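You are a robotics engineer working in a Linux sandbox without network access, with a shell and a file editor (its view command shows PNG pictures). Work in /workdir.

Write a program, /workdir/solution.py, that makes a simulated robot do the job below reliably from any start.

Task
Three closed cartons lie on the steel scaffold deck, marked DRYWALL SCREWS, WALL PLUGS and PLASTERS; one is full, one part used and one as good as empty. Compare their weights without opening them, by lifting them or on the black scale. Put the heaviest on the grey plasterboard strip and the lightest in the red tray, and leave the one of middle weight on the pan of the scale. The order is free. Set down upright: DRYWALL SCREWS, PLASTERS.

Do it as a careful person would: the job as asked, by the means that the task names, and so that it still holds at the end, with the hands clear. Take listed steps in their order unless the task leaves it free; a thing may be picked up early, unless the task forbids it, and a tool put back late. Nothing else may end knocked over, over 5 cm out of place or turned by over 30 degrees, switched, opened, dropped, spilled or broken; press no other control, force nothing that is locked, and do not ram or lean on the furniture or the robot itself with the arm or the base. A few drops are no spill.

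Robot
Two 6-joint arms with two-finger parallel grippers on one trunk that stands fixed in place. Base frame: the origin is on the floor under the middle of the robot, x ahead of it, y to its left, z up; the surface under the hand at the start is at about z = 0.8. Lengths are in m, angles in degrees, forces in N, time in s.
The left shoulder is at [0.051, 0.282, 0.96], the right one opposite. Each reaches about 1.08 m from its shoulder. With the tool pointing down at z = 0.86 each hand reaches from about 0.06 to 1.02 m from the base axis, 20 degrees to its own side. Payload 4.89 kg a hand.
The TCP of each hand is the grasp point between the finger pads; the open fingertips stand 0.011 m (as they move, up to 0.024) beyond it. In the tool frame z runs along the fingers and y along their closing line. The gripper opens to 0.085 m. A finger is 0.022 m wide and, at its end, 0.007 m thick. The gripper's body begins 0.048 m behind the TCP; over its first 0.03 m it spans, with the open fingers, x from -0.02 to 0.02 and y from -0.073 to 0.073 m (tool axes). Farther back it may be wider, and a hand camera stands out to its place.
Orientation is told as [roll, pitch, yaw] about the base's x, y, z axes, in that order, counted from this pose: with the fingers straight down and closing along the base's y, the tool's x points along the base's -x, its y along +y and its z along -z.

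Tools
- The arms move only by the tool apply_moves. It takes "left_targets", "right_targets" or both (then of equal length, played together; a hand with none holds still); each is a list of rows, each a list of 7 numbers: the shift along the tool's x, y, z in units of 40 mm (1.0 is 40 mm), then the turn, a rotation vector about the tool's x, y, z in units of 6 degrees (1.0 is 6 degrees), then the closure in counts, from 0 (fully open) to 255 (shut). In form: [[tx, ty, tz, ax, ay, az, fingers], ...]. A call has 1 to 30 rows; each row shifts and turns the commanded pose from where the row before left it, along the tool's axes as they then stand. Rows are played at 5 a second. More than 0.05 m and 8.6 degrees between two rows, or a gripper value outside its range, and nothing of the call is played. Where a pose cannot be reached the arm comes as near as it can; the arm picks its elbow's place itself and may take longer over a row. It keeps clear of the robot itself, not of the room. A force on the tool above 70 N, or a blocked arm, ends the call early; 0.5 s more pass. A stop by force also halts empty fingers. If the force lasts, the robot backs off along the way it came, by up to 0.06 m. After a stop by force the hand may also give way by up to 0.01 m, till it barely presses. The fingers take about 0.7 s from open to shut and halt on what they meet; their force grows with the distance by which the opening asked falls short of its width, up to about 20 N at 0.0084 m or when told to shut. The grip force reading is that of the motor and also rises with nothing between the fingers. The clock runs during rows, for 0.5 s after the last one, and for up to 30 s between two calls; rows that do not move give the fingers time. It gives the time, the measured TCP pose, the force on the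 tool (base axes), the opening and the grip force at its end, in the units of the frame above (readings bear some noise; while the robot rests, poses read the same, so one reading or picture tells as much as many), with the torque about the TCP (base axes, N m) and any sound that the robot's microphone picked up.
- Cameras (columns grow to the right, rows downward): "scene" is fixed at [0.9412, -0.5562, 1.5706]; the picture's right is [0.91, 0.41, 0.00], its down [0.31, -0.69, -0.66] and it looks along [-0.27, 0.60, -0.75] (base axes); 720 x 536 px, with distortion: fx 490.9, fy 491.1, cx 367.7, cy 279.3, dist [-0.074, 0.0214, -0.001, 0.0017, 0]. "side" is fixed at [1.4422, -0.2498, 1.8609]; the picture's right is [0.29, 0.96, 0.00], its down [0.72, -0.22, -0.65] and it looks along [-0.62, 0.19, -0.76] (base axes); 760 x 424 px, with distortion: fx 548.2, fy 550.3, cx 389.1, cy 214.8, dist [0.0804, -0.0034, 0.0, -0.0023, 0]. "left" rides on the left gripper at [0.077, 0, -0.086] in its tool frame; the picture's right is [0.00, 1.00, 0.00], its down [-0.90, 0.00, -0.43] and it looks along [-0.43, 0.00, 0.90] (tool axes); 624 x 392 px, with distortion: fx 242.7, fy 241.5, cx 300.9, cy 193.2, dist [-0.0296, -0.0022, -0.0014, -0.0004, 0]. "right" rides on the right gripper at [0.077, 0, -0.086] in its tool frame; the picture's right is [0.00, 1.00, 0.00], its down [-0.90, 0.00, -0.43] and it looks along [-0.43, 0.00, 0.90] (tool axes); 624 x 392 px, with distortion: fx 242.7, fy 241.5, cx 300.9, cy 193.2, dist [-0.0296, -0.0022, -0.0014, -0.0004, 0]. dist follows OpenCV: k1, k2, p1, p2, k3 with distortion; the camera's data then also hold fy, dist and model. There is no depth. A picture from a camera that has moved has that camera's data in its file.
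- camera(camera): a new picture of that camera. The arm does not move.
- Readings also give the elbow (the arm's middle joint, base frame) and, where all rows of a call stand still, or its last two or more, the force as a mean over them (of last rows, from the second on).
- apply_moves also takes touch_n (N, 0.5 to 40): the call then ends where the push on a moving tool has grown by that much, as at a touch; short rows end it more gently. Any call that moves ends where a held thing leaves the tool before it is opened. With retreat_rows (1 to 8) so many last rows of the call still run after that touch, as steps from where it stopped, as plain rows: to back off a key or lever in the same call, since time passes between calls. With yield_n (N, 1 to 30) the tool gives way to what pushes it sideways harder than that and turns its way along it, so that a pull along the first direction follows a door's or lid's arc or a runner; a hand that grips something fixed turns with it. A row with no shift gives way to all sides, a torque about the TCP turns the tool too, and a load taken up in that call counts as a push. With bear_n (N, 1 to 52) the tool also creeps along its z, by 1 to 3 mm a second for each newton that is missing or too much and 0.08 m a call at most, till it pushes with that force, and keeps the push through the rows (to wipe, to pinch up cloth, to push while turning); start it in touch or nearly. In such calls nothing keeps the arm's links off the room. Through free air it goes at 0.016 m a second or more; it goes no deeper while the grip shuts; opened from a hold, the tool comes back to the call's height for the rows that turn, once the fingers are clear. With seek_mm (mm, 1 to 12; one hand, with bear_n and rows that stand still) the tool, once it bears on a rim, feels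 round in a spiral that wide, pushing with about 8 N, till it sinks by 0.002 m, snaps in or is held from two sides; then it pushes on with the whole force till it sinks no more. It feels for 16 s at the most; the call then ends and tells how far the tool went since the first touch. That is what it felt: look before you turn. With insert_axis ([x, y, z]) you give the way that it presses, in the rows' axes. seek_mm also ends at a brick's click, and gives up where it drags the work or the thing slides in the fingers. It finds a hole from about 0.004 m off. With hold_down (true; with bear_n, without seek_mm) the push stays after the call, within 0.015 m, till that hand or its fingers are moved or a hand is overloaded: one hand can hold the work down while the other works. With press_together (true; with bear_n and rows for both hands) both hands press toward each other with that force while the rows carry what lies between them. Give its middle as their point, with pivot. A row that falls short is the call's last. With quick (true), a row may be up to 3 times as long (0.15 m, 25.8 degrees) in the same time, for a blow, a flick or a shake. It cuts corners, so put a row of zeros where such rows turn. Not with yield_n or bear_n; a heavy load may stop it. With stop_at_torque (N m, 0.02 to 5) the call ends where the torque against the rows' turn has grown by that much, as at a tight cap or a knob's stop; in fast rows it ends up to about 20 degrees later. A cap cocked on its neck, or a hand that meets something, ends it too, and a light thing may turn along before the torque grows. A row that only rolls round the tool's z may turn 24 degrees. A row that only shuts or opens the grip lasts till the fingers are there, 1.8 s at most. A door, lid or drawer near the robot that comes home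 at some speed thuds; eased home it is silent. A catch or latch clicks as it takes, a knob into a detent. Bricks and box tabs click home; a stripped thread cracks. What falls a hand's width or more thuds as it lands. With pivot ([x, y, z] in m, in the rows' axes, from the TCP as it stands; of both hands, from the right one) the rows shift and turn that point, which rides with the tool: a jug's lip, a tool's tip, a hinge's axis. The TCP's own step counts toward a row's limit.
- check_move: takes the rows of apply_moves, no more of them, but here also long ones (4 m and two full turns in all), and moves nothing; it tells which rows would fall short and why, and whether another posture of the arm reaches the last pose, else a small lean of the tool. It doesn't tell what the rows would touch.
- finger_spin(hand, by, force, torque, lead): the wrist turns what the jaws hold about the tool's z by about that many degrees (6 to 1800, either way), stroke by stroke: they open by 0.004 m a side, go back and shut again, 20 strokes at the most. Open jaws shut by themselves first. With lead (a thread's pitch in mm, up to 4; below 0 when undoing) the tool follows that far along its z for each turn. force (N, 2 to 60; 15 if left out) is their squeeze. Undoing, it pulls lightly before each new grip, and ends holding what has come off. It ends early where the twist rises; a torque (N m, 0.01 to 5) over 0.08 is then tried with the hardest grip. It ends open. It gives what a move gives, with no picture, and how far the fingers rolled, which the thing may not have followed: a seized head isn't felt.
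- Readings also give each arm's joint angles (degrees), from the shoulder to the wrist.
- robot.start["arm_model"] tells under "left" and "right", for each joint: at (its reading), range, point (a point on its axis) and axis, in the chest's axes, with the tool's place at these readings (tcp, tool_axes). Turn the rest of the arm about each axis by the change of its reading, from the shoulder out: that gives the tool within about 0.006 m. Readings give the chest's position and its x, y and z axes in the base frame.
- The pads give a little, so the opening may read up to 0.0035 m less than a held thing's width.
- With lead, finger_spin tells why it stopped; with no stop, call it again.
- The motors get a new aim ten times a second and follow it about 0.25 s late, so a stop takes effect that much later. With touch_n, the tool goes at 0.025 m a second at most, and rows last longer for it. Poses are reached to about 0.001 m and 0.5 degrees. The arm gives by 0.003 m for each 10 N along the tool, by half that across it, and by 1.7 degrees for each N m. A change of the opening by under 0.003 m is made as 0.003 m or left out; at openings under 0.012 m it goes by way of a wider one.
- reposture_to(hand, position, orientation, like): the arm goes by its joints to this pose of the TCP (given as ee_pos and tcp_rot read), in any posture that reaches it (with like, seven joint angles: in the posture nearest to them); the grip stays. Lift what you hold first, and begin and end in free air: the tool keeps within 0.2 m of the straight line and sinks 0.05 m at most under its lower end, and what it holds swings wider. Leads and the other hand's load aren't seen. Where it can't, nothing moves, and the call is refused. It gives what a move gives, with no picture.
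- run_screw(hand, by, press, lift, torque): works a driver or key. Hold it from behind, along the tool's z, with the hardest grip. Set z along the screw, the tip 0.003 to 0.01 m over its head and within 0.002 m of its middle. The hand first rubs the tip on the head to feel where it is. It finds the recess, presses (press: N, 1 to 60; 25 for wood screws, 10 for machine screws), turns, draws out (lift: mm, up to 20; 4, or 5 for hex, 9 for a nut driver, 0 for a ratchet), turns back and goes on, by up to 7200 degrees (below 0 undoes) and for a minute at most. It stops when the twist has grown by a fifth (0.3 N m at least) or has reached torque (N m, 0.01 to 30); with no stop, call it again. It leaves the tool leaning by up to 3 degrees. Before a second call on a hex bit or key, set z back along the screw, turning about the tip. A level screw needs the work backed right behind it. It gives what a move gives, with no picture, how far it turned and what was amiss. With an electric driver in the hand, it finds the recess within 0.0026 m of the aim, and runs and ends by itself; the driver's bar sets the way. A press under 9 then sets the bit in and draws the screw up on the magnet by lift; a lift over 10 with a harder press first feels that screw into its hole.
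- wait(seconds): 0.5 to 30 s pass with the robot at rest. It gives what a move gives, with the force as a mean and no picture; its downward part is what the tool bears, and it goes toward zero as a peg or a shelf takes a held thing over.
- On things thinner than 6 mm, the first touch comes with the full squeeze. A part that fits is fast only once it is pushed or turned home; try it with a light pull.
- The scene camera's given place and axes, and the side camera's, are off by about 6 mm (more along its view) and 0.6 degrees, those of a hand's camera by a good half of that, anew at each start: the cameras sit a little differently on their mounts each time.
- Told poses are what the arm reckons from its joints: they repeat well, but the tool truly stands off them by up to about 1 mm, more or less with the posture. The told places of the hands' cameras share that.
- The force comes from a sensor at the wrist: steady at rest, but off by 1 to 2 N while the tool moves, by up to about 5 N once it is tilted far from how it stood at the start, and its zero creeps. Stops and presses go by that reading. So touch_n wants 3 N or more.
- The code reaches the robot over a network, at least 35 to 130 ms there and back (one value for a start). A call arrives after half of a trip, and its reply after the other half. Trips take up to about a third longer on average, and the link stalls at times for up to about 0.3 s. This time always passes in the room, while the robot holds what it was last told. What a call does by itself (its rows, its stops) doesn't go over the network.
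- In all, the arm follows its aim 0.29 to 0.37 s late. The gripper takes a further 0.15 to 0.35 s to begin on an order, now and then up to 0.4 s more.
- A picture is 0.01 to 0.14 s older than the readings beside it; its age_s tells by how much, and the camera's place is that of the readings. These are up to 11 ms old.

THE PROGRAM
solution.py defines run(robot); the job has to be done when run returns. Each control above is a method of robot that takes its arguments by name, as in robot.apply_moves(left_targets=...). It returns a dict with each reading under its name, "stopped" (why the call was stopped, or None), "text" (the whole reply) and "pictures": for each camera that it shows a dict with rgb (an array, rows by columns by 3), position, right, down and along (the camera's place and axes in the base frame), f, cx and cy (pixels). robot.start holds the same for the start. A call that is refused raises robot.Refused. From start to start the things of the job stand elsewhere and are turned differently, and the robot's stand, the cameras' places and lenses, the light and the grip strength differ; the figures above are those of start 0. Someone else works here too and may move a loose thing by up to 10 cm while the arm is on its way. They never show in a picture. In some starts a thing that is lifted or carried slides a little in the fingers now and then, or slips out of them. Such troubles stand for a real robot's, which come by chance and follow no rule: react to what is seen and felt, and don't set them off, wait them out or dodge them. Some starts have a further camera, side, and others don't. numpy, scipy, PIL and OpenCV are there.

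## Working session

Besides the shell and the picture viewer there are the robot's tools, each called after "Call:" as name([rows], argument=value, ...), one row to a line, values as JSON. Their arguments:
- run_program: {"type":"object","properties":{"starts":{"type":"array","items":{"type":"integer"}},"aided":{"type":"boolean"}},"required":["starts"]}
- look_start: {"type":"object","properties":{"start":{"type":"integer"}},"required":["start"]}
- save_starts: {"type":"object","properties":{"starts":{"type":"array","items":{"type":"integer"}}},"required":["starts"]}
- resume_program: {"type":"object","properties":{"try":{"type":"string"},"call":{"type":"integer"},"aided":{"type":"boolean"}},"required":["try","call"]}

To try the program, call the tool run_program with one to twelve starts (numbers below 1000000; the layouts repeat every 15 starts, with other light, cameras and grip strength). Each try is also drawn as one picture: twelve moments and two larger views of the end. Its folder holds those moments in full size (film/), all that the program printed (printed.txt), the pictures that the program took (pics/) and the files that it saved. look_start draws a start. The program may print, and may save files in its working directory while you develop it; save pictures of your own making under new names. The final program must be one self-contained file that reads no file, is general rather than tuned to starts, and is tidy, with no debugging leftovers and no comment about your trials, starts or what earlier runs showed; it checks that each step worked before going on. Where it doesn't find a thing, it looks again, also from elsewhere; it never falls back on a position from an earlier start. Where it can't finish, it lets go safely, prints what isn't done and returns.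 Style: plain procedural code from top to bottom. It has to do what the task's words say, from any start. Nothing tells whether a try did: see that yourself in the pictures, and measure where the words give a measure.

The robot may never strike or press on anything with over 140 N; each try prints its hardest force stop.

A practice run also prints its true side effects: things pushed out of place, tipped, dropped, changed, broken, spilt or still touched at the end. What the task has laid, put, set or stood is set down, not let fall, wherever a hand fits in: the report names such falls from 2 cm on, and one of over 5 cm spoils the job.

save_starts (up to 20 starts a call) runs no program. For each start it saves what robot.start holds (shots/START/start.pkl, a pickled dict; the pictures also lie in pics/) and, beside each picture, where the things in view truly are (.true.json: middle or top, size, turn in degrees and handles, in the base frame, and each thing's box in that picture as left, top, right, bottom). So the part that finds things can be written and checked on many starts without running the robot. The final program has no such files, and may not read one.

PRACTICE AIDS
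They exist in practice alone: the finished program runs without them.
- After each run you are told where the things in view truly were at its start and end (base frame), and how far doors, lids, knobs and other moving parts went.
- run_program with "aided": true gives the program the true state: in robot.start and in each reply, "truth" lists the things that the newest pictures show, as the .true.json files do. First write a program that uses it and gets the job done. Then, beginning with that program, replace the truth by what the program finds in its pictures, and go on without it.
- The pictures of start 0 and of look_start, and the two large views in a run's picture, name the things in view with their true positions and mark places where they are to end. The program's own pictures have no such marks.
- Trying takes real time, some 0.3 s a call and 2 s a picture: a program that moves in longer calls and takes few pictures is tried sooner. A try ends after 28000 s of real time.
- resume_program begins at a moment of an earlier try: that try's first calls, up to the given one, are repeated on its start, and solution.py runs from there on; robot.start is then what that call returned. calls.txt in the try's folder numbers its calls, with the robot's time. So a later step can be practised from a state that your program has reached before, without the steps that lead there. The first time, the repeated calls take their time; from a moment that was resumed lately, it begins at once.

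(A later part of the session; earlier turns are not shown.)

```bash
cd /workdir/dev; wc -l main.py; sed -n 1,380p main.py
```

```text
1057 main.py
"""Weighs three cartons by lifting them, then sorts them onto the strip, the scale and the tray.

A pose is a 4 x 4 matrix in the base frame. A thing's frame lies at its middle, with x along its length and z up.
Things are found by matching drawn models of their print or outline to the camera pictures.
"""
from functools import lru_cache
from itertools import product
from types import SimpleNamespace

import cv2
import numpy as np
from scipy.spatial.transform import Rotation
from scipy.special import ndtr

SCREWS, PLUGS, PLASTERS = CARTONS = ('DRYWALL SCREWS', 'WALL PLUGS', 'PLASTERS')
STRIP, SCALE, TRAY = PLACES = ('plasterboard strip', 'scale', 'red tray')  # from heaviest to lightest
SIZE = {SCREWS: np.array([0.13, 0.075, 0.08]), PLUGS: np.array([0.11, 0.075, 0.06]),
        PLASTERS: np.array([0.08, 0.04, 0.06]), STRIP: np.array([0.27, 0.075, 0.016]),
        SCALE: np.array([0.17, 0.22, 0.018]), TRAY: np.array([0.20, 0.15, 0.05])}
DECK = 0.80
CLUTTER_HEIGHT = 0.075  # of the tools that lie about
TRAY_WALL = 0.005
TOLERANCE = {STRIP: (0.055, 0.018), SCALE: (0.025, 0.025), TRAY: (0.05, 0.04)}  # of a carton's middle, along and across
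PAN_OFFSET = 0.018  # from the scale's middle to the middle of its pan, away from the display
WORK_MIDDLE, WORK_RADIUS = np.array([0.72, 0.0, DECK]), 0.52

# Colours are (brightness, redness). A carton's print: its ink and the lengths of its three lines of text.
PAPER, BLACK, GREY, RED, BLUE = (1.0, 0.0), (0.15, 0.0), (0.55, 0.0), (0.45, 0.55), (0.45, -0.45)
PRINT = {SCREWS: (RED, 0.64, 1.68, 0.69), PLUGS: (BLUE, 0.64, 1.15, 0.53), PLASTERS: (BLUE, 0.58, 0.92, 0.55)}
# The printed faces (the top and both long sides), each as its rightward, upward and outward direction.
FACES = np.array([[(1, 0, 0), (0, 1, 0), (0, 0, 1)], [(1, 0, 0), (0, 0, 1), (0, -1, 0)],
                  [(-1, 0, 0), (0, 0, 1), (0, 1, 0)]], float)

SIDE = {'left': 1, 'right': -1}
TOOL_DOWN = np.diag([-1.0, 1.0, -1.0])
FULL_OPENING = 0.085
SHOULDER, ARM_LENGTH = np.array([0.06, 0.42, 0.96]), 0.812  # of the left arm; the right one is its mirror image
GENTLE_SQUEEZE = 0.003  # by how much the jaws are first set narrower than a carton
FIRM_GRIP = 25  # N, for a carton with something in it
OVERLAPS = (0.047, 0.039, 0.031, 0.023, 0.015)  # how far the fingertips may reach down a carton's sides
LEAST_ROOM = 0.004  # between the gripper and other things
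# Stations of the left hand as (x, y, z, yaw). A survey goes on to its later rounds while something is missing.
PARKED = (0.56, 0.46, 1.06, 0)
SURVEYS = (((0.78, 0.22, 1.12, 0), (0.56, 0.22, 1.15, 0)),
           ((0.45, 0.15, 1.05, 0), (0.62, 0.36, 1.05, -45), (0.84, 0.30, 1.03, -100)),
           ((0.84, 0.18, 1.02, 90), (0.70, 0.18, 1.00, 0), (0.58, 0.18, 1.02, 70), (0.60, 0.42, 1.15, 0)))
DETOUR_COST, AWKWARD_COST = 10, 25  # against about 1 for leaning the gripper by 15 degrees
MOST_JOBS, MOST_DETOURS = 40, 6


# ---------------------------------------------------------------- geometry

def pose_of(rotation=np.eye(3), position=np.zeros(3)):
    pose = np.zeros(np.broadcast_shapes(np.shape(rotation)[:-2], np.shape(position)[:-1]) + (4, 4))
    pose[..., :3, :3], pose[..., :3, 3], pose[..., 3, 3] = rotation, position, 1
    return pose


def turn(axis, degrees):
    return Rotation.from_rotvec(np.multiply.outer(degrees, np.eye(3)['xyz'.index(axis)]), degrees=True).as_matrix()


def headings(step):
    return turn('z', np.arange(0, 360, step))


def shifted(pose, by):
    return pose_of(position=by) @ pose


def placed(pose, points):
    return points @ pose[..., :3, :3].swapaxes(-1, -2) + pose[..., None, :3, 3]


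def lattice(*axes):
    return np.stack(np.meshgrid(*axes, indexing='ij'), -1).reshape(-1, len(axes)).astype(float)


def corners(name):
    return lattice(*[(-0.5, 0.5)] * 3) * SIZE[name]


def half_height(name, pose):
    return np.abs(pose[..., 2, :3]) @ SIZE[name] / 2


def alike(a, b, distance, degrees):
    cosine = (np.sum(a[..., :3, :3] * b[..., :3, :3], axis=(-1, -2)) - 1) / 2
    return (np.linalg.norm(a[..., :3, 3] - b[..., :3, 3], axis=-1) < distance) & (cosine > np.cos(np.radians(degrees)))


def is_tipped(pose):
    return pose[2, 2] < 0.7


def laid_flat(pose):
    """The nearest pose with one face level, and the angle to it."""
    axis = np.abs(pose[2, :3]).argmax()
    back = Rotation.align_vectors([(0, 0, 1)], [pose[:3, axis] * np.sign(pose[2, axis])])[0]
    return pose_of(back.as_matrix() @ pose[:3, :3], pose[:3, 3]), np.degrees(back.magnitude())


def distance_to(name, pose, points):
    """Distance of points from a thing's surface, negative inside it."""
    def to_box(local, size):
        beyond = np.abs(local) - size / 2
        return np.linalg.norm(np.maximum(beyond, 0), axis=-1) + np.minimum(beyond.max(-1), 0)
    local = (points - pose[:3, 3]) @ pose[:3, :3]
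    if name != TRAY:
        return to_box(local, SIZE[name])
    hollow = SIZE[TRAY] + (-2 * TRAY_WALL, -2 * TRAY_WALL, 1)
    return np.maximum(to_box(local, SIZE[TRAY]), -to_box(local - (0, 0, 0.5 + TRAY_WALL), hollow))


def floor_of(place):
    return DECK + (TRAY_WALL if place == TRAY else SIZE[place][2])


def floor_under(things, point):
    for place in PLACES:
        if place in things:
            local = (point - things[place][:3, 3]) @ things[place][:3, :3]
            if np.all(np.abs(local[:2]) < SIZE[place][:2] / 2):
                return floor_of(place)
    return DECK


def gap_under(things, name, pose):
    return pose[2, 3] - half_height(name, pose) - floor_under(things, pose[:3, 3])


def is_vacant(things, name, pose):
    """Whether no other carton is in this place."""
    return all(distance_to(other, things[other], pose[:3, 3]) > 0.005
               for other in CARTONS if other in things and other != name)


def stands_upright(things, name):
    return things[name][2, 2] > 0.999 and abs(gap_under(things, name, things[name])) < 0.005


def finger_length(opening):
    """How far the fingertips stand beyond the TCP."""
    return 0.011 + 0.013 * np.sqrt(max(1 - (opening / FULL_OPENING) ** 2, 0))


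# ---------------------------------------------------------------- pictures

def make_view(picture):
    """A camera's geometry with its white-balanced picture: brightness, redness, and 1 where nothing hides it."""
    rgb = picture['rgb'].astype(np.float32)
    grey = rgb.mean(2)
    rgb /= np.median(rgb[(grey >= np.median(grey)) & (grey <= np.percentile(grey, 90))], axis=0) + 1
    return SimpleNamespace(position=np.array(picture['position'], float), dist=list(picture.get('dist', [0] * 5)),
                           axes=np.array([picture['right'], picture['down'], picture['along']]),
                           fx=picture['f'], fy=picture.get('fy', picture['f']), cx=picture['cx'], cy=picture['cy'],
                           image=np.dstack([rgb.mean(2), rgb[..., 0] - rgb[..., 1:].max(2), np.ones_like(grey)]),
                           blurs={}, trust=1.0)


def project(view, points):
    x, y, depth = np.moveaxis(((points - view.position) @ view.axes.T).astype(np.float32), -1, 0)
    x, y = x / np.maximum(depth, 1e-3), y / np.maximum(depth, 1e-3)
    k1, k2, p1, p2, k3 = map(float, view.dist)
    r2 = np.minimum(x * x + y * y, 3.5)
    gain = 1 + r2 * (k1 + r2 * (k2 + r2 * k3))
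    u = view.cx + view.fx * (x * gain + 2 * p1 * x * y + p2 * (r2 + 2 * x * x))
    v = view.cy + view.fy * (y * gain + 2 * p2 * x * y + p1 * (r2 + 2 * y * y))
    return np.clip(np.stack([u, v], -1), -9999, 9999).astype(np.float32)


def sample(image, pixels):
    return cv2.remap(image, pixels, None, cv2.INTER_LINEAR)


def colours_at(view, points, blur):
    """What the camera sees at rows of points, smoothed over about `blur` metres."""
    pixels = blur * view.fx / np.linalg.norm(points[::5, ::5].mean((0, 1)) - view.position)
    level = round(np.log2(max(pixels ** 2 - 0.6, 0.1)))
    if level not in view.blurs:
        view.blurs[level] = cv2.GaussianBlur(view.image, (0, 0), 2 ** (level / 2))
    return sample(view.blurs[level], project(view, points))


def hide(view, points):
    """Leaves out the part of the picture that the hull of these points covers."""
    points = points[(points - view.position) @ view.axes[2] > 0.01]
    if len(points) > 2:
        outline = cv2.convexHull(project(view, points).astype(np.int32))
        view.image[cv2.fillConvexPoly(np.zeros(view.image.shape[:2], np.uint8), outline, 1) > 0, 2] = 0
        view.blurs.clear()


def hide_gripper(view, tool, opening):
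    half, tip = opening / 2, finger_length(opening)
    hide(view, placed(tool, lattice((-0.022, 0.022), (-0.045, 0.045), (-0.09, -0.05))))
    for s in (-1, 1):
        finger = lattice((-0.013, 0.013), (s * (half - 0.001), s * (half + 0.015)), (tip - 0.045, tip + 0.001))
        knuckle = lattice((-0.02, 0.02), (s * (half - 0.001), s * (half + 0.034)), (tip - 0.06, tip - 0.04))
        root = lattice((-0.02, 0.02), (s * 0.01, s * 0.075), (-0.08,))
        hide(view, placed(tool, finger))
        hide(view, placed(tool, np.vstack([knuckle, root])))


def mount_error(shots):
    """How far a hand camera sits off its told place (tool axes), from the edges of the open finger pads."""
    view, tool = shots[0]
    image = cv2.GaussianBlur(np.mean([np.log(v.image[..., 0] + 0.05) for v, _ in shots], 0), (0, 0), 0.7)
    run = np.linspace(0.1, 0.9, 14)[:, None]
    edges = (((0.011, 0.011), (-0.011, 0.011), (0, 0, -1)), ((-0.011, 0.011), (-0.011, -0.026), (1, 0, 0)),
             ((0.011, 0.011), (0.011, -0.026), (-1, 0, 0)))
    points = np.vstack([np.insert(a + run * np.subtract(b, a), 1, s * 0.0427, axis=1)
                        for s in (-1, 1) for a, b, _ in edges])
    inward = np.repeat([way for _, _, way in edges] * 2, len(run), axis=0)
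    on, inside, ahead = (project(view, placed(tool, points + 0.001 * way))
                         for way in (0, inward, np.cross(inward, (0, 1, 0))))
    across = (ahead - on)[:, ::-1] * np.float32([1, -1]) / np.linalg.norm(ahead - on, axis=1, keepdims=True)
    across *= np.sign(np.sum(across * (inside - on), 1, keepdims=True))
    best = np.zeros(3)
    for step, counts, width in ((0.001, (11, 11, 16), 2), (0.00025, (5, 5, 8), 1)):
        offsets = best + step * lattice(*(range(-n, n + 1) for n in counts))
        pixels = project(view, placed(tool, points - offsets[:, None]))
        contrast = sample(image, pixels - width * across) - sample(image, pixels + width * across)
        best = offsets[np.clip(contrast, -0.6, 0.6).mean(1).argmax()]
    return best


# ---------------------------------------------------------------- models of the things

def drawn_face(axes, middle, size, blur, ground, patches):
    """Sample points of a flat face with their colours. A patch is (left, right, top, bottom, colour, cover)."""
    u, v = lattice(*((np.arange(n) + 0.5) / n for n in (size / blur / (1.5, 1.3)).astype(int))).T
    colours = np.tile(ground, (len(u), 1))
    sharp = size / blur
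    for left, right, top, bottom, colour, cover in patches:
        share = ((ndtr((u - left) * sharp[0]) - ndtr((u - right) * sharp[0]))
                 * (ndtr((v - top) * sharp[1]) - ndtr((v - bottom) * sharp[1])))
        colours += cover * share[:, None] * (colour - colours)
    points = middle + np.outer(u - 0.5, axes[0]) * size[0] + np.outer(0.5 - v, axes[1]) * size[1]
    return SimpleNamespace(points=points, colours=colours.astype(np.float32), blur=blur, middle=middle, out=axes[2],
                           up=axes[1], area=size.prod(), band=middle + 0.352 * size[1] * axes[1], walls=None)


@lru_cache(None)
def faces_of(name, fineness):
    """A carton's printed faces, or a place's outline from above, blurred to a share of the thing's width."""
    if name in PLACES:
        size = SIZE[name][:2] + 0.05
        left, top = 0.025 / size
        patches = [(left, 1 - left, top, 1 - top, {STRIP: PAPER, SCALE: BLACK, TRAY: RED}[name], 1)]
        if name == SCALE:
            patches.append((0.36, 0.64, 0.765, 0.865, GREY, 1))
        face = drawn_face(FACES[0], SIZE[name] * (0, 0, 0.5), size, 0.1 / fineness, GREY, patches)
        if name == TRAY:
            nearest = (np.abs(face.points[:, :2]) - size / 2).argmax(1)
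            face.walls = np.eye(3)[nearest] * np.sign(face.points)
            face.colours[:, 0] = 0
        return [face]
    ink, brand, title, note = PRINT[name]
    faces = []
    for axes in FACES:
        width, height, depth = np.abs(axes) @ SIZE[name]
        aspect = height / width
        fit = min(1, 0.86 / (title * aspect))
        half = fit * title * aspect / 2
        patches = [(0, 1, 0.033, 0.263, ink, 1), (0.08, 0.08 + brand * aspect, 0.08, 0.23, PAPER, 0.42),
                   (0.5 - half, 0.5 + half, 0.43 - 0.108 * fit, 0.43 + 0.108 * fit, BLACK, 0.66),
                   (0.06, 0.06 + note * aspect, 0.578, 0.716, ink, 0.36),
                   (0.06, 0.59, 0.77, 0.95, BLACK, 0.1), (0.693, 0.935, 0.70, 0.89, BLACK, 0.42)]
        printed = 0.98 * np.array([width, height])
        faces.append(drawn_face(axes, axes[2] * depth / 2, printed, SIZE[name][1] / fineness, PAPER, patches))
    return faces


def pixel_area(view, face, pose):
    ray = view.position - placed(pose, face.middle[None])[..., 0, :]
    distance = np.linalg.norm(ray, axis=-1)
    facing = np.sum(ray * (pose[..., :3, :3] @ face.out), -1) / distance
    return np.where(facing > 0.25, facing * face.area * (view.fx / distance) ** 2, 0)


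def colours_on(view, face, poses):
    """What the view shows at a face's points for each pose, and which of them are in view."""
    points = placed(poses, face.points)
    if face.walls is not None:  # the tray's outline is the foot of its near walls and the rim of its far ones
        outward = face.walls @ poses[:, :3, :3].swapaxes(1, 2)
        points[np.sum(outward * (view.position - points), -1) > 0, 2] = DECK
    seen = colours_at(view, points, face.blur)
    return seen[..., :2] * face.colours.any(0), (seen[..., 2:] > 0.9).astype(np.float32)


def normalised(colours, shown):
    count = shown.sum(-2, keepdims=True) + 1e-6
    centred = (colours - (colours * shown).sum(-2, keepdims=True) / count) * shown
    return centred / np.sqrt((centred ** 2).sum((-1, -2), keepdims=True) + 2e-4 * count)


def correlation(view, face, poses):
    """For each pose, how like the face the picture is there, and the share of the face that is in view."""
    likeness, share = [], []
    for first in range(0, len(poses), 2000):
        seen, shown = colours_on(view, face, poses[first:first + 2000])
        likeness.append((normalised(seen, shown) * normalised(face.colours, shown)).sum((1, 2)))
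        share.append(shown.mean((1, 2)))
    return np.concatenate(likeness), np.concatenate(share)


def refine(views, name, pose, free, levels):
    """Gauss-Newton fit of a thing's model to the views. `free` picks from three shifts and three turns."""
    steps = (np.eye(6) * np.repeat([1, 2 / SIZE[name][0]], 3))[list(free)]

    def stepped(by):
        return pose_of(Rotation.from_rotvec(by[..., 3:]).as_matrix() @ pose[:3, :3], pose[:3, 3] + by[..., :3])

    for fineness in levels:
        faces = faces_of(name, fineness)
        for _ in range(10):
            probes = stepped(np.vstack([np.zeros(6), steps, -steps]) * 0.4 * faces[0].blur)
            errors = []
            for view, face in product(views, faces):
                area = pixel_area(view, face, pose)
                if area > 0:
                    seen, shown = colours_on(view, face, probes)
                    seen, drawn = normalised(seen, shown[0]), normalised(face.colours, shown[0])
                    weight = view.trust * np.sqrt(area * shown[0].mean()) * max((seen[0] * drawn).sum(), 0) ** 2
                    errors.append(weight * (seen - drawn).reshape(len(probes), -1))
            if not errors:
                break
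            errors = np.hstack(errors)
            slopes = (errors[1:1 + len(steps)] - errors[1 + len(steps):]) / 0.8
            normal = slopes @ slopes.T
            normal += np.eye(len(steps)) * (1e-3 * np.trace(normal) / len(steps) + 1e-9)
            change = np.clip(-np.linalg.solve(normal, slopes @ errors[0]), -2, 2)
            pose = stepped(change @ steps * faces[0].blur)
            if np.abs(change).max() < 0.03:
                break
    return pose


# ---------------------------------------------------------------- finding the things

def band_points(view, name, near, radius):
    """Points at a carton's height where the view shows a narrow band of its ink."""
    step = SIZE[name][1] / 12
    axis = np.arange(-radius, radius, step)
    grid = (lattice(axis, axis, [DECK + SIZE[name][2]]) + (*near[:2], 0)).reshape(len(axis), len(axis), 3)
    seen = colours_at(view, grid, step / 2)
    tint = (np.sign(PRINT[name][0][1]) * seen[..., 1] / (seen[..., 0] + 0.2) * (seen[..., 2] > 0.5)).astype(np.float32)
    ridge = cv2.morphologyEx(tint, cv2.MORPH_TOPHAT, np.ones((7, 7)))
    keep = (ridge > 0.12) & (tint > 0.12) & (ridge > 0.6 * cv2.dilate(ridge, np.ones((3, 3))))
    return grid[keep][np.argsort(-ridge[keep])[:400]]


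def hide_bands(view, name, pose):
    """Leaves the upper part of a carton's print out of the view, so that it is not taken for another's."""
    for face in faces_of(name, 16):
        if (view.position - placed(pose, face.middle[None])[0]) @ pose[:3, :3] @ face.out > 0:
            hide(view, placed(pose, face.points[(face.points - face.middle) @ face.up > 0]))


def carton_guesses(view, name, near, radius, attitudes):
    """The few poses, with a printed band on such a point, that suit the view best."""
    rays = band_points(view, name, near, radius) - view.position
    scored = []
    for face in faces_of(name, 16):
        turned = pose_of(attitudes)[(attitudes @ face.out)[:, 2] > -0.5]
        bands = turned[:, :3, :3] @ face.band
        heights = DECK + half_height(name, turned) + bands[:, 2] - view.position[2]
        middles = view.position + rays[:, None] * (heights / rays[:, 2:])[..., None] - bands
        poses = pose_of(turned[:, :3, :3], middles).reshape(-1, 4, 4)
        poses = poses[pixel_area(view, face, poses) > 250]
        if len(poses):
            likeness, share = correlation(view, face, poses)
            score = likeness * np.minimum(share / 0.7, 1)
            scored += [(score[k], poses[k]) for k in np.argsort(-score)[:150] if score[k] > 0.5]
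    guesses = []
    for _, pose in sorted(scored, key=lambda item: -item[0]):
        if len(guesses) < 4 + len(attitudes) // 36 and not any(alike(pose, other, 0.02, 25) for other in guesses):
            guesses.append(pose)
    return guesses
```

```bash
cd /workdir/dev; sed -n 380,760p main.py
```

```text
    return guesses


def evidence_for(view, name, pose, least_likeness=0.68):
    """How strongly the view shows the carton at this pose; 0 unless one of its faces matches well."""
    evidence, best = 0, 0
    for face in faces_of(name, 32):
        likeness, share = (value[0] for value in correlation(view, face, pose[None]))
        pixels = share * pixel_area(view, face, pose)
        if share > 0.4 and pixels > 200:
            evidence += max(likeness - 0.5, 0) * np.sqrt(pixels)
            best = max(best, likeness)
    return evidence if best > least_likeness else 0


def sighting(things, view, name, guess, height=None):
    """Fits a carton's place and heading to one view, at this height or else resting on what is under it."""
    pose = refine([view], name, guess, (0, 1, 2, 5), (16, 32))
    if sum(pixel_area(view, face, pose) for face in faces_of(name, 32)) > 4000:
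        pose = refine([view], name, pose, (0, 1, 2, 5), (64,))
    evidence, ray = evidence_for(view, name, pose), pose[:3, 3] - view.position
    gap = gap_under(things, name, pose) if height is None else pose[2, 3] - height
    if evidence == 0 or abs(gap) > 0.004 + 0.05 * np.linalg.norm(ray):
        return None
    return SimpleNamespace(pose=shifted(pose, -gap * ray / ray[2]), evidence=evidence, view=view)


def best_supported(sightings, distance=0.03, degrees=30):
    """The sightings, one a view, of the pose with the most evidence; the most trusted of them first."""
    sightings = sorted(filter(None, sightings), key=lambda s: s.evidence * s.view.trust)
    groups = [list({id(s.view): s for s in sightings if alike(s.pose, lead.pose, distance, degrees)}.values())
              for lead in sightings]
    group = max(groups, key=lambda members: sum(s.evidence for s in members), default=[])
    return sorted(group, key=lambda s: -s.evidence * s.view.trust)


def joint_fit(name, sightings):
    """The pose, free in all ways, that suits the views of these sightings together."""
    rays = [s.pose[:3, 3] - s.view.position for s in sightings]
    firmness = [s.evidence * (np.eye(3) - 0.97 * np.outer(ray, ray) / (ray @ ray)) for s, ray in zip(sightings, rays)]
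    middle = np.linalg.solve(sum(firmness), sum(firm @ s.pose[:3, 3] for s, firm in zip(sightings, firmness)))
    attitude = Rotation.from_matrix([s.pose[:3, :3] for s in sightings]).mean([s.evidence ** 2 for s in sightings])
    return refine([s.view for s in sightings], name, pose_of(attitude.as_matrix(), middle), range(6), (16, 32))


def find_fallen(things, views, name):
    """The pose of a carton that may lie any way up or lean on something, or None."""
    attitudes = np.concatenate([headings(10) @ turn(axis, angle) for axis, angle in
                                (('x', 0), ('x', 90), ('x', -90), ('x', 180), ('y', 90), ('y', -90))])
    seen = []
    for view in views:
        for guess in carton_guesses(view, name, WORK_MIDDLE, WORK_RADIUS, attitudes):
            pose = refine([view], name, refine([view], name, guess, (0, 1, 2, 5), (16,)), range(6), (32,))
            evidence = evidence_for(view, name, pose)
            if evidence and -0.04 < gap_under(things, name, pose) < 0.12 and is_vacant(things, name, pose):
                seen.append(SimpleNamespace(pose=pose, evidence=evidence, view=view))
    while seen:
        group = best_supported(seen, 0.04, 40)
        seen = [s for s in seen if not any(s is member for member in group)]
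        pose = joint_fit(name, group)
        if sum(evidence_for(view, name, pose, 0.78) > 5 for view in views) > 1:
            flat, lean = laid_flat(pose)
            gap = gap_under(things, name, flat)
            return pose if lean > 6 or abs(gap) > 0.012 else shifted(flat, (0, 0, -gap))
    return None


def place_scores(views, name, poses, fineness):
    face, total, weights = faces_of(name, fineness)[0], 0, 1
    for view in views:
        likeness, share = correlation(view, face, poses)
        total, weights = total + likeness * share * (share > 0.3), weights + share
    return total / weights


def find_place(views, name, near, radius):
    """The pose of the strip, scale or tray that suits all views best, and its score."""
    axis = np.arange(-radius, radius, 0.02)
    middles = lattice(axis[np.abs(axis) < 0.34], axis, [DECK + SIZE[name][2] / 2]) + (*near[:2], 0)
    poses = pose_of(turn('z', np.arange(0, 180, 15))[:, None], middles).reshape(-1, 4, 4)
    guesses = []
    for pose in poses[np.argsort(-place_scores(views, name, poses, 6))[:40]]:
        if len(guesses) < 3 and not any(alike(pose, other, 0.05, 40) for other in guesses):
            guesses.append(pose)
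    if name == SCALE:
        guesses += [pose @ pose_of(turn('z', 180)) for pose in guesses]
    fitted = np.array([refine(views, name, pose, (0, 1, 5), (8, 16)) for pose in guesses])
    scores = place_scores(views, name, fitted, 16)
    return fitted[scores.argmax()], scores.max()


# ---------------------------------------------------------------- the arms

def tool_pose(position, angles=(0, 0, 0)):
    return pose_of(Rotation.from_euler('xyz', angles, degrees=True).as_matrix() @ TOOL_DOWN, position)


def angles_of(tool):
    return Rotation.from_matrix(tool[..., :3, :3] @ TOOL_DOWN).as_euler('xyz', degrees=True)


def tool_of(readings, hand):
    return tool_pose(readings[hand + '_ee_pos'], readings[hand + '_tcp_rot'])


def at_height(tool, height):
    return shifted(tool, np.multiply.outer(height - tool[..., 2, 3], (0, 0, 1)))


def wrist_joints(hand, tool):
    """The arm's joints from the hand up to the forearm, measured from the shoulder's axis."""
    wrist = tool[..., :3, 3] - 0.242 * tool[..., :3, 2] - SHOULDER * (1, SIDE[hand], 1)
    swing = SIDE[hand] * np.arcsin(np.minimum(0.133 / np.hypot(wrist[..., 0], wrist[..., 1]), 1))
    heading = np.arctan2(wrist[..., 1], wrist[..., 0]) + swing
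    across = np.stack([-np.sin(heading), np.cos(heading), 0 * heading], -1)
    ahead = np.cross(tool[..., :3, 2], across)
    bend = wrist - 0.1 * ahead / np.linalg.norm(ahead, axis=-1, keepdims=True)
    return wrist, bend, bend + SIDE[hand] * 0.133 * across


def within_reach(hand, tool):
    stretch = np.linalg.norm(wrist_joints(hand, tool)[2], axis=-1)
    yaw = np.degrees(np.arctan2(-tool[..., 1, 0], -tool[..., 0, 0]))
    return (stretch < ARM_LENGTH) & (np.abs(yaw) < 120) & (tool[..., 2, 2] < -0.62)


def path_between(hand, start, end, shares):
    """Poses along the straight way, drawn in toward the shoulder where the arm is too short for it."""
    first, last = (np.r_[tool[:3, 3], angles_of(tool)] for tool in (start, end))
    path = first + np.outer(shares, last - first)
    path = tool_pose(path[:, :3], path[:, 3:])
    for _ in range(3):
        forearm = wrist_joints(hand, path)[2]
        excess = np.maximum(np.linalg.norm(forearm, axis=1, keepdims=True) - ARM_LENGTH - 0.002, 0)
        path = shifted(path, -excess * forearm * (1, 1, 0) / ARM_LENGTH)
    return path


def hide_arm(view, readings, hand):
    tool = tool_of(readings, hand)
    joints = [placed(tool, np.array([(0, 0, -0.04)]))[0],
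              *(np.array(wrist_joints(hand, tool)) + SHOULDER * (1, SIDE[hand], 1)), readings[hand + '_elbow']]
    for ends in zip(joints, joints[1:]):
        hide(view, np.vstack([end + lattice(*[(-0.055, 0.055)] * 3) for end in ends]))


@lru_cache(None)
def gripper_shape(opening):
    """Points on the fingers, and on the rest of the hand with its camera, in the tool's frame."""
    tip = finger_length(max(opening - 0.016, 0))
    profile = ((0, 0), (0.008, 0), (0.014, 0.012), (0.014, 0.03), (0.014, 0.045), (0.032, 0.052))
    fingers = [(x, s * (opening / 2 + out), tip - up)
               for x in np.linspace(-0.012, 0.012, 5) for s in (-1, 1) for out, up in profile]
    body = np.vstack([lattice((-0.02, 0.02), np.linspace(-0.07, 0.07, 7), (-0.048,)),
                      lattice(np.linspace(-0.012, 0.012, 5), (-0.02, 0.02), (-0.043,)),
                      lattice((0.05, 0.075, 0.1), np.linspace(-0.045, 0.045, 4), (-0.07,)),
                      lattice((-0.045, 0.045), (-0.045, 0, 0.045), (-0.1, -0.15, -0.2))])
    return np.array(fingers), body


def carton_shape(name):
    """Points all over a carton's surface."""
    points = lattice(*[np.linspace(-0.5, 0.5, 5)] * 3)
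    return points[np.abs(points).max(1) == 0.5] * SIZE[name]


def closure(opening):
    return int(np.clip(round(255 * (1 - opening / FULL_OPENING)), 0, 255))


def move(S, hand, target, step=0.04, touch=None):
    """Moves to a pose, at most `step` a row and easing in and out. True if the hand got there."""
    start, shares = tool_of(S.now, hand), np.linspace(0, 1, 60)
    path = path_between(hand, start, target, shares)
    lengths = np.maximum(np.linalg.norm(np.diff(path[:, :3, 3], axis=0), axis=1) / step,
                         np.abs(np.diff(angles_of(path), axis=0)).sum(1) / 7.5)
    progress = np.r_[0, np.cumsum(lengths + 1e-9)]
    middles = np.arange(int(progress[-1]) + 3) + 0.5
    pace = np.minimum(np.minimum(middles, middles[::-1]) / 2, 1)
    shares = np.interp(progress[-1] * np.cumsum(pace) / pace.sum(), progress, shares)
    path = np.concatenate([start[None], path_between(hand, start, target, np.r_[shares, 1])])
    steps = np.linalg.inv(path[:-1]) @ path[1:]
    turns = Rotation.from_matrix(steps[:, :3, :3]).as_rotvec(degrees=True)
    rows = [[*row, closure(S.opening[hand])] for row in np.c_[steps[:, :3, 3] / 0.04, turns / 6].tolist()]
    guard = {'touch_n': touch} if touch else {}
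    for first in range(0, len(rows), 30):
        S.now = S.robot.apply_moves(**{hand + '_targets': rows[first:first + 30]}, **guard)
        if S.now['stopped']:
            return False
    return bool(alike(tool_of(S.now, hand), path[-1], 0.012, 5))


def move_up(S, hand, by, step=0.04, touch=None):
    return move(S, hand, shifted(tool_of(S.now, hand), (0, 0, by)), step, touch)


def set_jaws(S, hand, opening):
    S.opening[hand] = opening
    S.now = S.robot.apply_moves(**{hand + '_targets': [[0] * 6 + [closure(opening)]]})


def holding(S, hand):
    return S.now[hand + '_grasp_force'] > 2.5 and S.now[hand + '_width'] > S.opening[hand] + 0.0007


def load_on(S, hand):
    S.now = S.robot.wait(seconds=0.8)
    return -S.now[hand + '_mean force'][2]


def room_around(S, name, points):
    """For each row of points, its least distance from all things but the named one."""
    rooms = [distance_to(other, pose, points).min(-1) for other, pose in S.things.items() if other != name]
    return np.min(rooms + [np.ones(points.shape[:-2])], 0)


def travel(S, hand, target):
    """Rises clear of everything on the way and goes to the target, or to above it. True if the hand got there."""
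    start = tool_of(S.now, hand)
    shape = np.vstack(gripper_shape(S.opening[hand]))
    name, step, margin = None, 0.045, 0.03
    if S.held:
        name, step, margin = S.held.name, 0.03, 0.015
        shape = np.vstack([shape, placed(np.linalg.inv(S.held.grasp), carton_shape(name))])
    swept = placed(at_height(path_between(hand, start, target, np.linspace(0, 1, 30)), 0), shape).reshape(-1, 3)
    height = DECK + CLUTTER_HEIGHT + margin - swept[:, 2].min()
    while room_around(S, name, swept + (0, 0, height)) < margin:
        height += 0.005
    if start[2, 3] < height - 0.005 and not move(S, hand, at_height(start, height), 0.025):
        return False
    return move(S, hand, at_height(target, max(height, target[2, 3])), step)


def go_to_station(S, hand, station):
    x, y, z, yaw = station
    target = tool_pose((x, SIDE[hand] * y, z), (0, 0, SIDE[hand] * yaw))
    if not (alike(tool_of(S.now, hand), target, 0.01, 5) or travel(S, hand, target)):
        raise RuntimeError(f'the {hand} arm was stopped on its way')


# ---------------------------------------------------------------- looking

def take_pictures(S, cameras):
    return [(camera, S.robot.camera(camera=camera)['pictures'][camera], S.now) for camera in cameras]


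def views_of(S, pictures):
    """Views with the cameras' places corrected, and with the robot and its load left out."""
    views = []
    for camera, picture, readings in pictures:
        view = make_view(picture)
        view.camera = camera
        if camera in SIDE:
            view.position += tool_of(readings, camera)[:3, :3] @ S.mounts[camera]
            hide_gripper(view, tool_of(readings, camera), readings[camera + '_width'])
        else:
            view.position += S.mounts.get(camera, 0)
            view.trust = 0.3
            for hand in SIDE:
                hide_arm(view, readings, hand)
        if S.held:
            carton = tool_of(readings, S.held.hand) @ np.linalg.inv(S.held.grasp)
            hide(view, placed(carton, 1.15 * carton_shape(S.held.name)))
        views.append(view)
    return views


def find_upright(S, views, name, near, radius, known):
    """The sightings of an upright carton near a point, the most trusted first."""
    seen = [sighting(S.things, view, name, guess) for view in views
            for guess in [known, *carton_guesses(view, name, near, radius, headings(10))] if guess is not None]
    return best_supported(s for s in seen if s and is_vacant(S.things, name, s.pose))


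def update_cartons(S, views):
    """Finds all cartons anew. The first time, they also show how far the fixed cameras are off their told places."""
    doubtful = S.unsettled | {name for name in CARTONS if name in S.things and not stands_upright(S.things, name)}
    earlier = {name: S.things.pop(name) for name in CARTONS if name in S.things}
    offsets = {}
    for name in CARTONS:
        seen = [] if name in doubtful else find_upright(S, views, name, WORK_MIDDLE, WORK_RADIUS, earlier.get(name))
        if len(seen) > 1:
            S.things[name] = seen[0].pose
            for other in seen[1:]:
                offsets.setdefault(other.view.camera, []).append(seen[0].pose[:3, 3] - other.pose[:3, 3])
    S.mounts.update({camera: np.mean(found, 0) for camera, found in offsets.items() if camera not in S.mounts})
    for name in sorted(CARTONS, key=lambda name: name not in S.things):
        pose = S.things[name] if name in S.things else find_fallen(S.things, views, name)
        if pose is not None:
            S.things[name] = pose
            for view in views:
                hide_bands(view, name, pose)


def new_places(S, views, names):
    """The poses of those of the places that were not known yet or have been moved."""
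    for view, name in product(views, CARTONS):
        if name in S.things and not (S.held and S.held.name == name):
            hide(view, placed(S.things[name], 1.1 * corners(name)))
    found = {}
    for name in names:
        known = S.things.get(name)
        if known is None:
            pose, score = find_place(views, name, WORK_MIDDLE, WORK_RADIUS)
            is_new = score > 0.4
        else:
            pose, score = find_place(views, name, known[:3, 3], 0.13)
            is_new = (score > max(place_scores(views, name, known[None], 16)[0] + 0.05, 0.25)
                      and not any(alike(pose @ pose_of(half), known, 0.015, 10) for half in headings(180)))
        if is_new:
            found[name] = pose
    return found


def survey(S):
    """Looks over the deck with all cameras, and from further places while something is missing."""
    pictures = []
    for stations in SURVEYS:
        for station, hand in product(stations, sorted(SIDE, key=lambda h: h != S.last_hand)):
            S.opening[hand] = FULL_OPENING
            go_to_station(S, hand, station)
            pictures += take_pictures(S, [hand])
        pictures += take_pictures(S, S.fixed_cameras)
        for hand in set(SIDE) - set(S.mounts):
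            own = [(hand, S.robot.start['pictures'][hand], S.robot.start)] + [p for p in pictures if p[0] == hand]
            S.mounts[hand] = mount_error([(make_view(picture), tool_of(readings, hand)) for _, picture, readings in own
                                          if readings[hand + '_width'] > FULL_OPENING - 0.001])
        update_cartons(S, views_of(S, pictures))
        S.things.update(new_places(S, views_of(S, pictures), PLACES))
        if len(S.things) == len(SIZE):
            break


def look_closely(S, hand, name):
    """Measures a carton and its neighbours with the hand's camera. False if an upright carton is not there."""
    view = views_of(S, take_pictures(S, [hand]))[0]
    for other in CARTONS:
        known = S.things.get(other)
        if other == name and stands_upright(S.things, name):
            seen = find_upright(S, [view], name, known[:3, 3], 0.16, known)
            if not seen:
                return False
            S.things[name] = seen[0].pose
        elif known is not None:
            seen = sighting(S.things, view, other, known, known[2, 3])
            if seen and seen.evidence > 15 and alike(seen.pose, known, 0.02, 10):
                S.things[other] = seen.pose
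    return True


# ---------------------------------------------------------------- planning

def gripper_room(S, name, tools, opening):
    points = placed(tools, np.vstack(gripper_shape(opening)))
    return np.minimum(room_around(S, name, points), points[..., 2].min(-1) - DECK + 0.003)


def crowding(room):
    """The cost of leaving the gripper only this much room."""
    return np.where(room < -0.002, np.inf, 250 * np.maximum(0.008 - room, 0) + AWKWARD_COST * (room < LEAST_ROOM))


def usable(name, hand, cartons, grasps):
    """Whether the hand can hold the carton so, both where it rests and lifted clear."""
    tools = cartons @ grasps
    lift = np.maximum(DECK + CLUTTER_HEIGHT + 0.025 + half_height(name, cartons) - cartons[..., 2, 3], 0.03)
    return within_reach(hand, tools) & within_reach(hand, at_height(tools, tools[..., 2, 3] + lift))


def grasp_options(S, name):
    """Every way to take the carton where it is, cheapest first. A grasp is the tool's pose in the carton's frame."""
    carton, size, options = S.things[name], SIZE[name], []
    faces = np.vstack([np.eye(3), -np.eye(3)])
    steepest, least_rise = (45, -0.2) if is_tipped(carton) else (30, 0.7)
    lean, along, overlap = lattice(range(-steepest, steepest + 1, 15), np.arange(-2, 3) * 0.008, OVERLAPS).T
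    for up, closing in product(faces[faces @ carton[2, :3] >= least_rise], faces):
        width, height = np.abs([closing, up]) @ size
        if closing @ up or width > FULL_OPENING - 0.004:
            continue
        ahead = np.cross(closing, up)
        opening = min(width + 0.014, FULL_OPENING)
```

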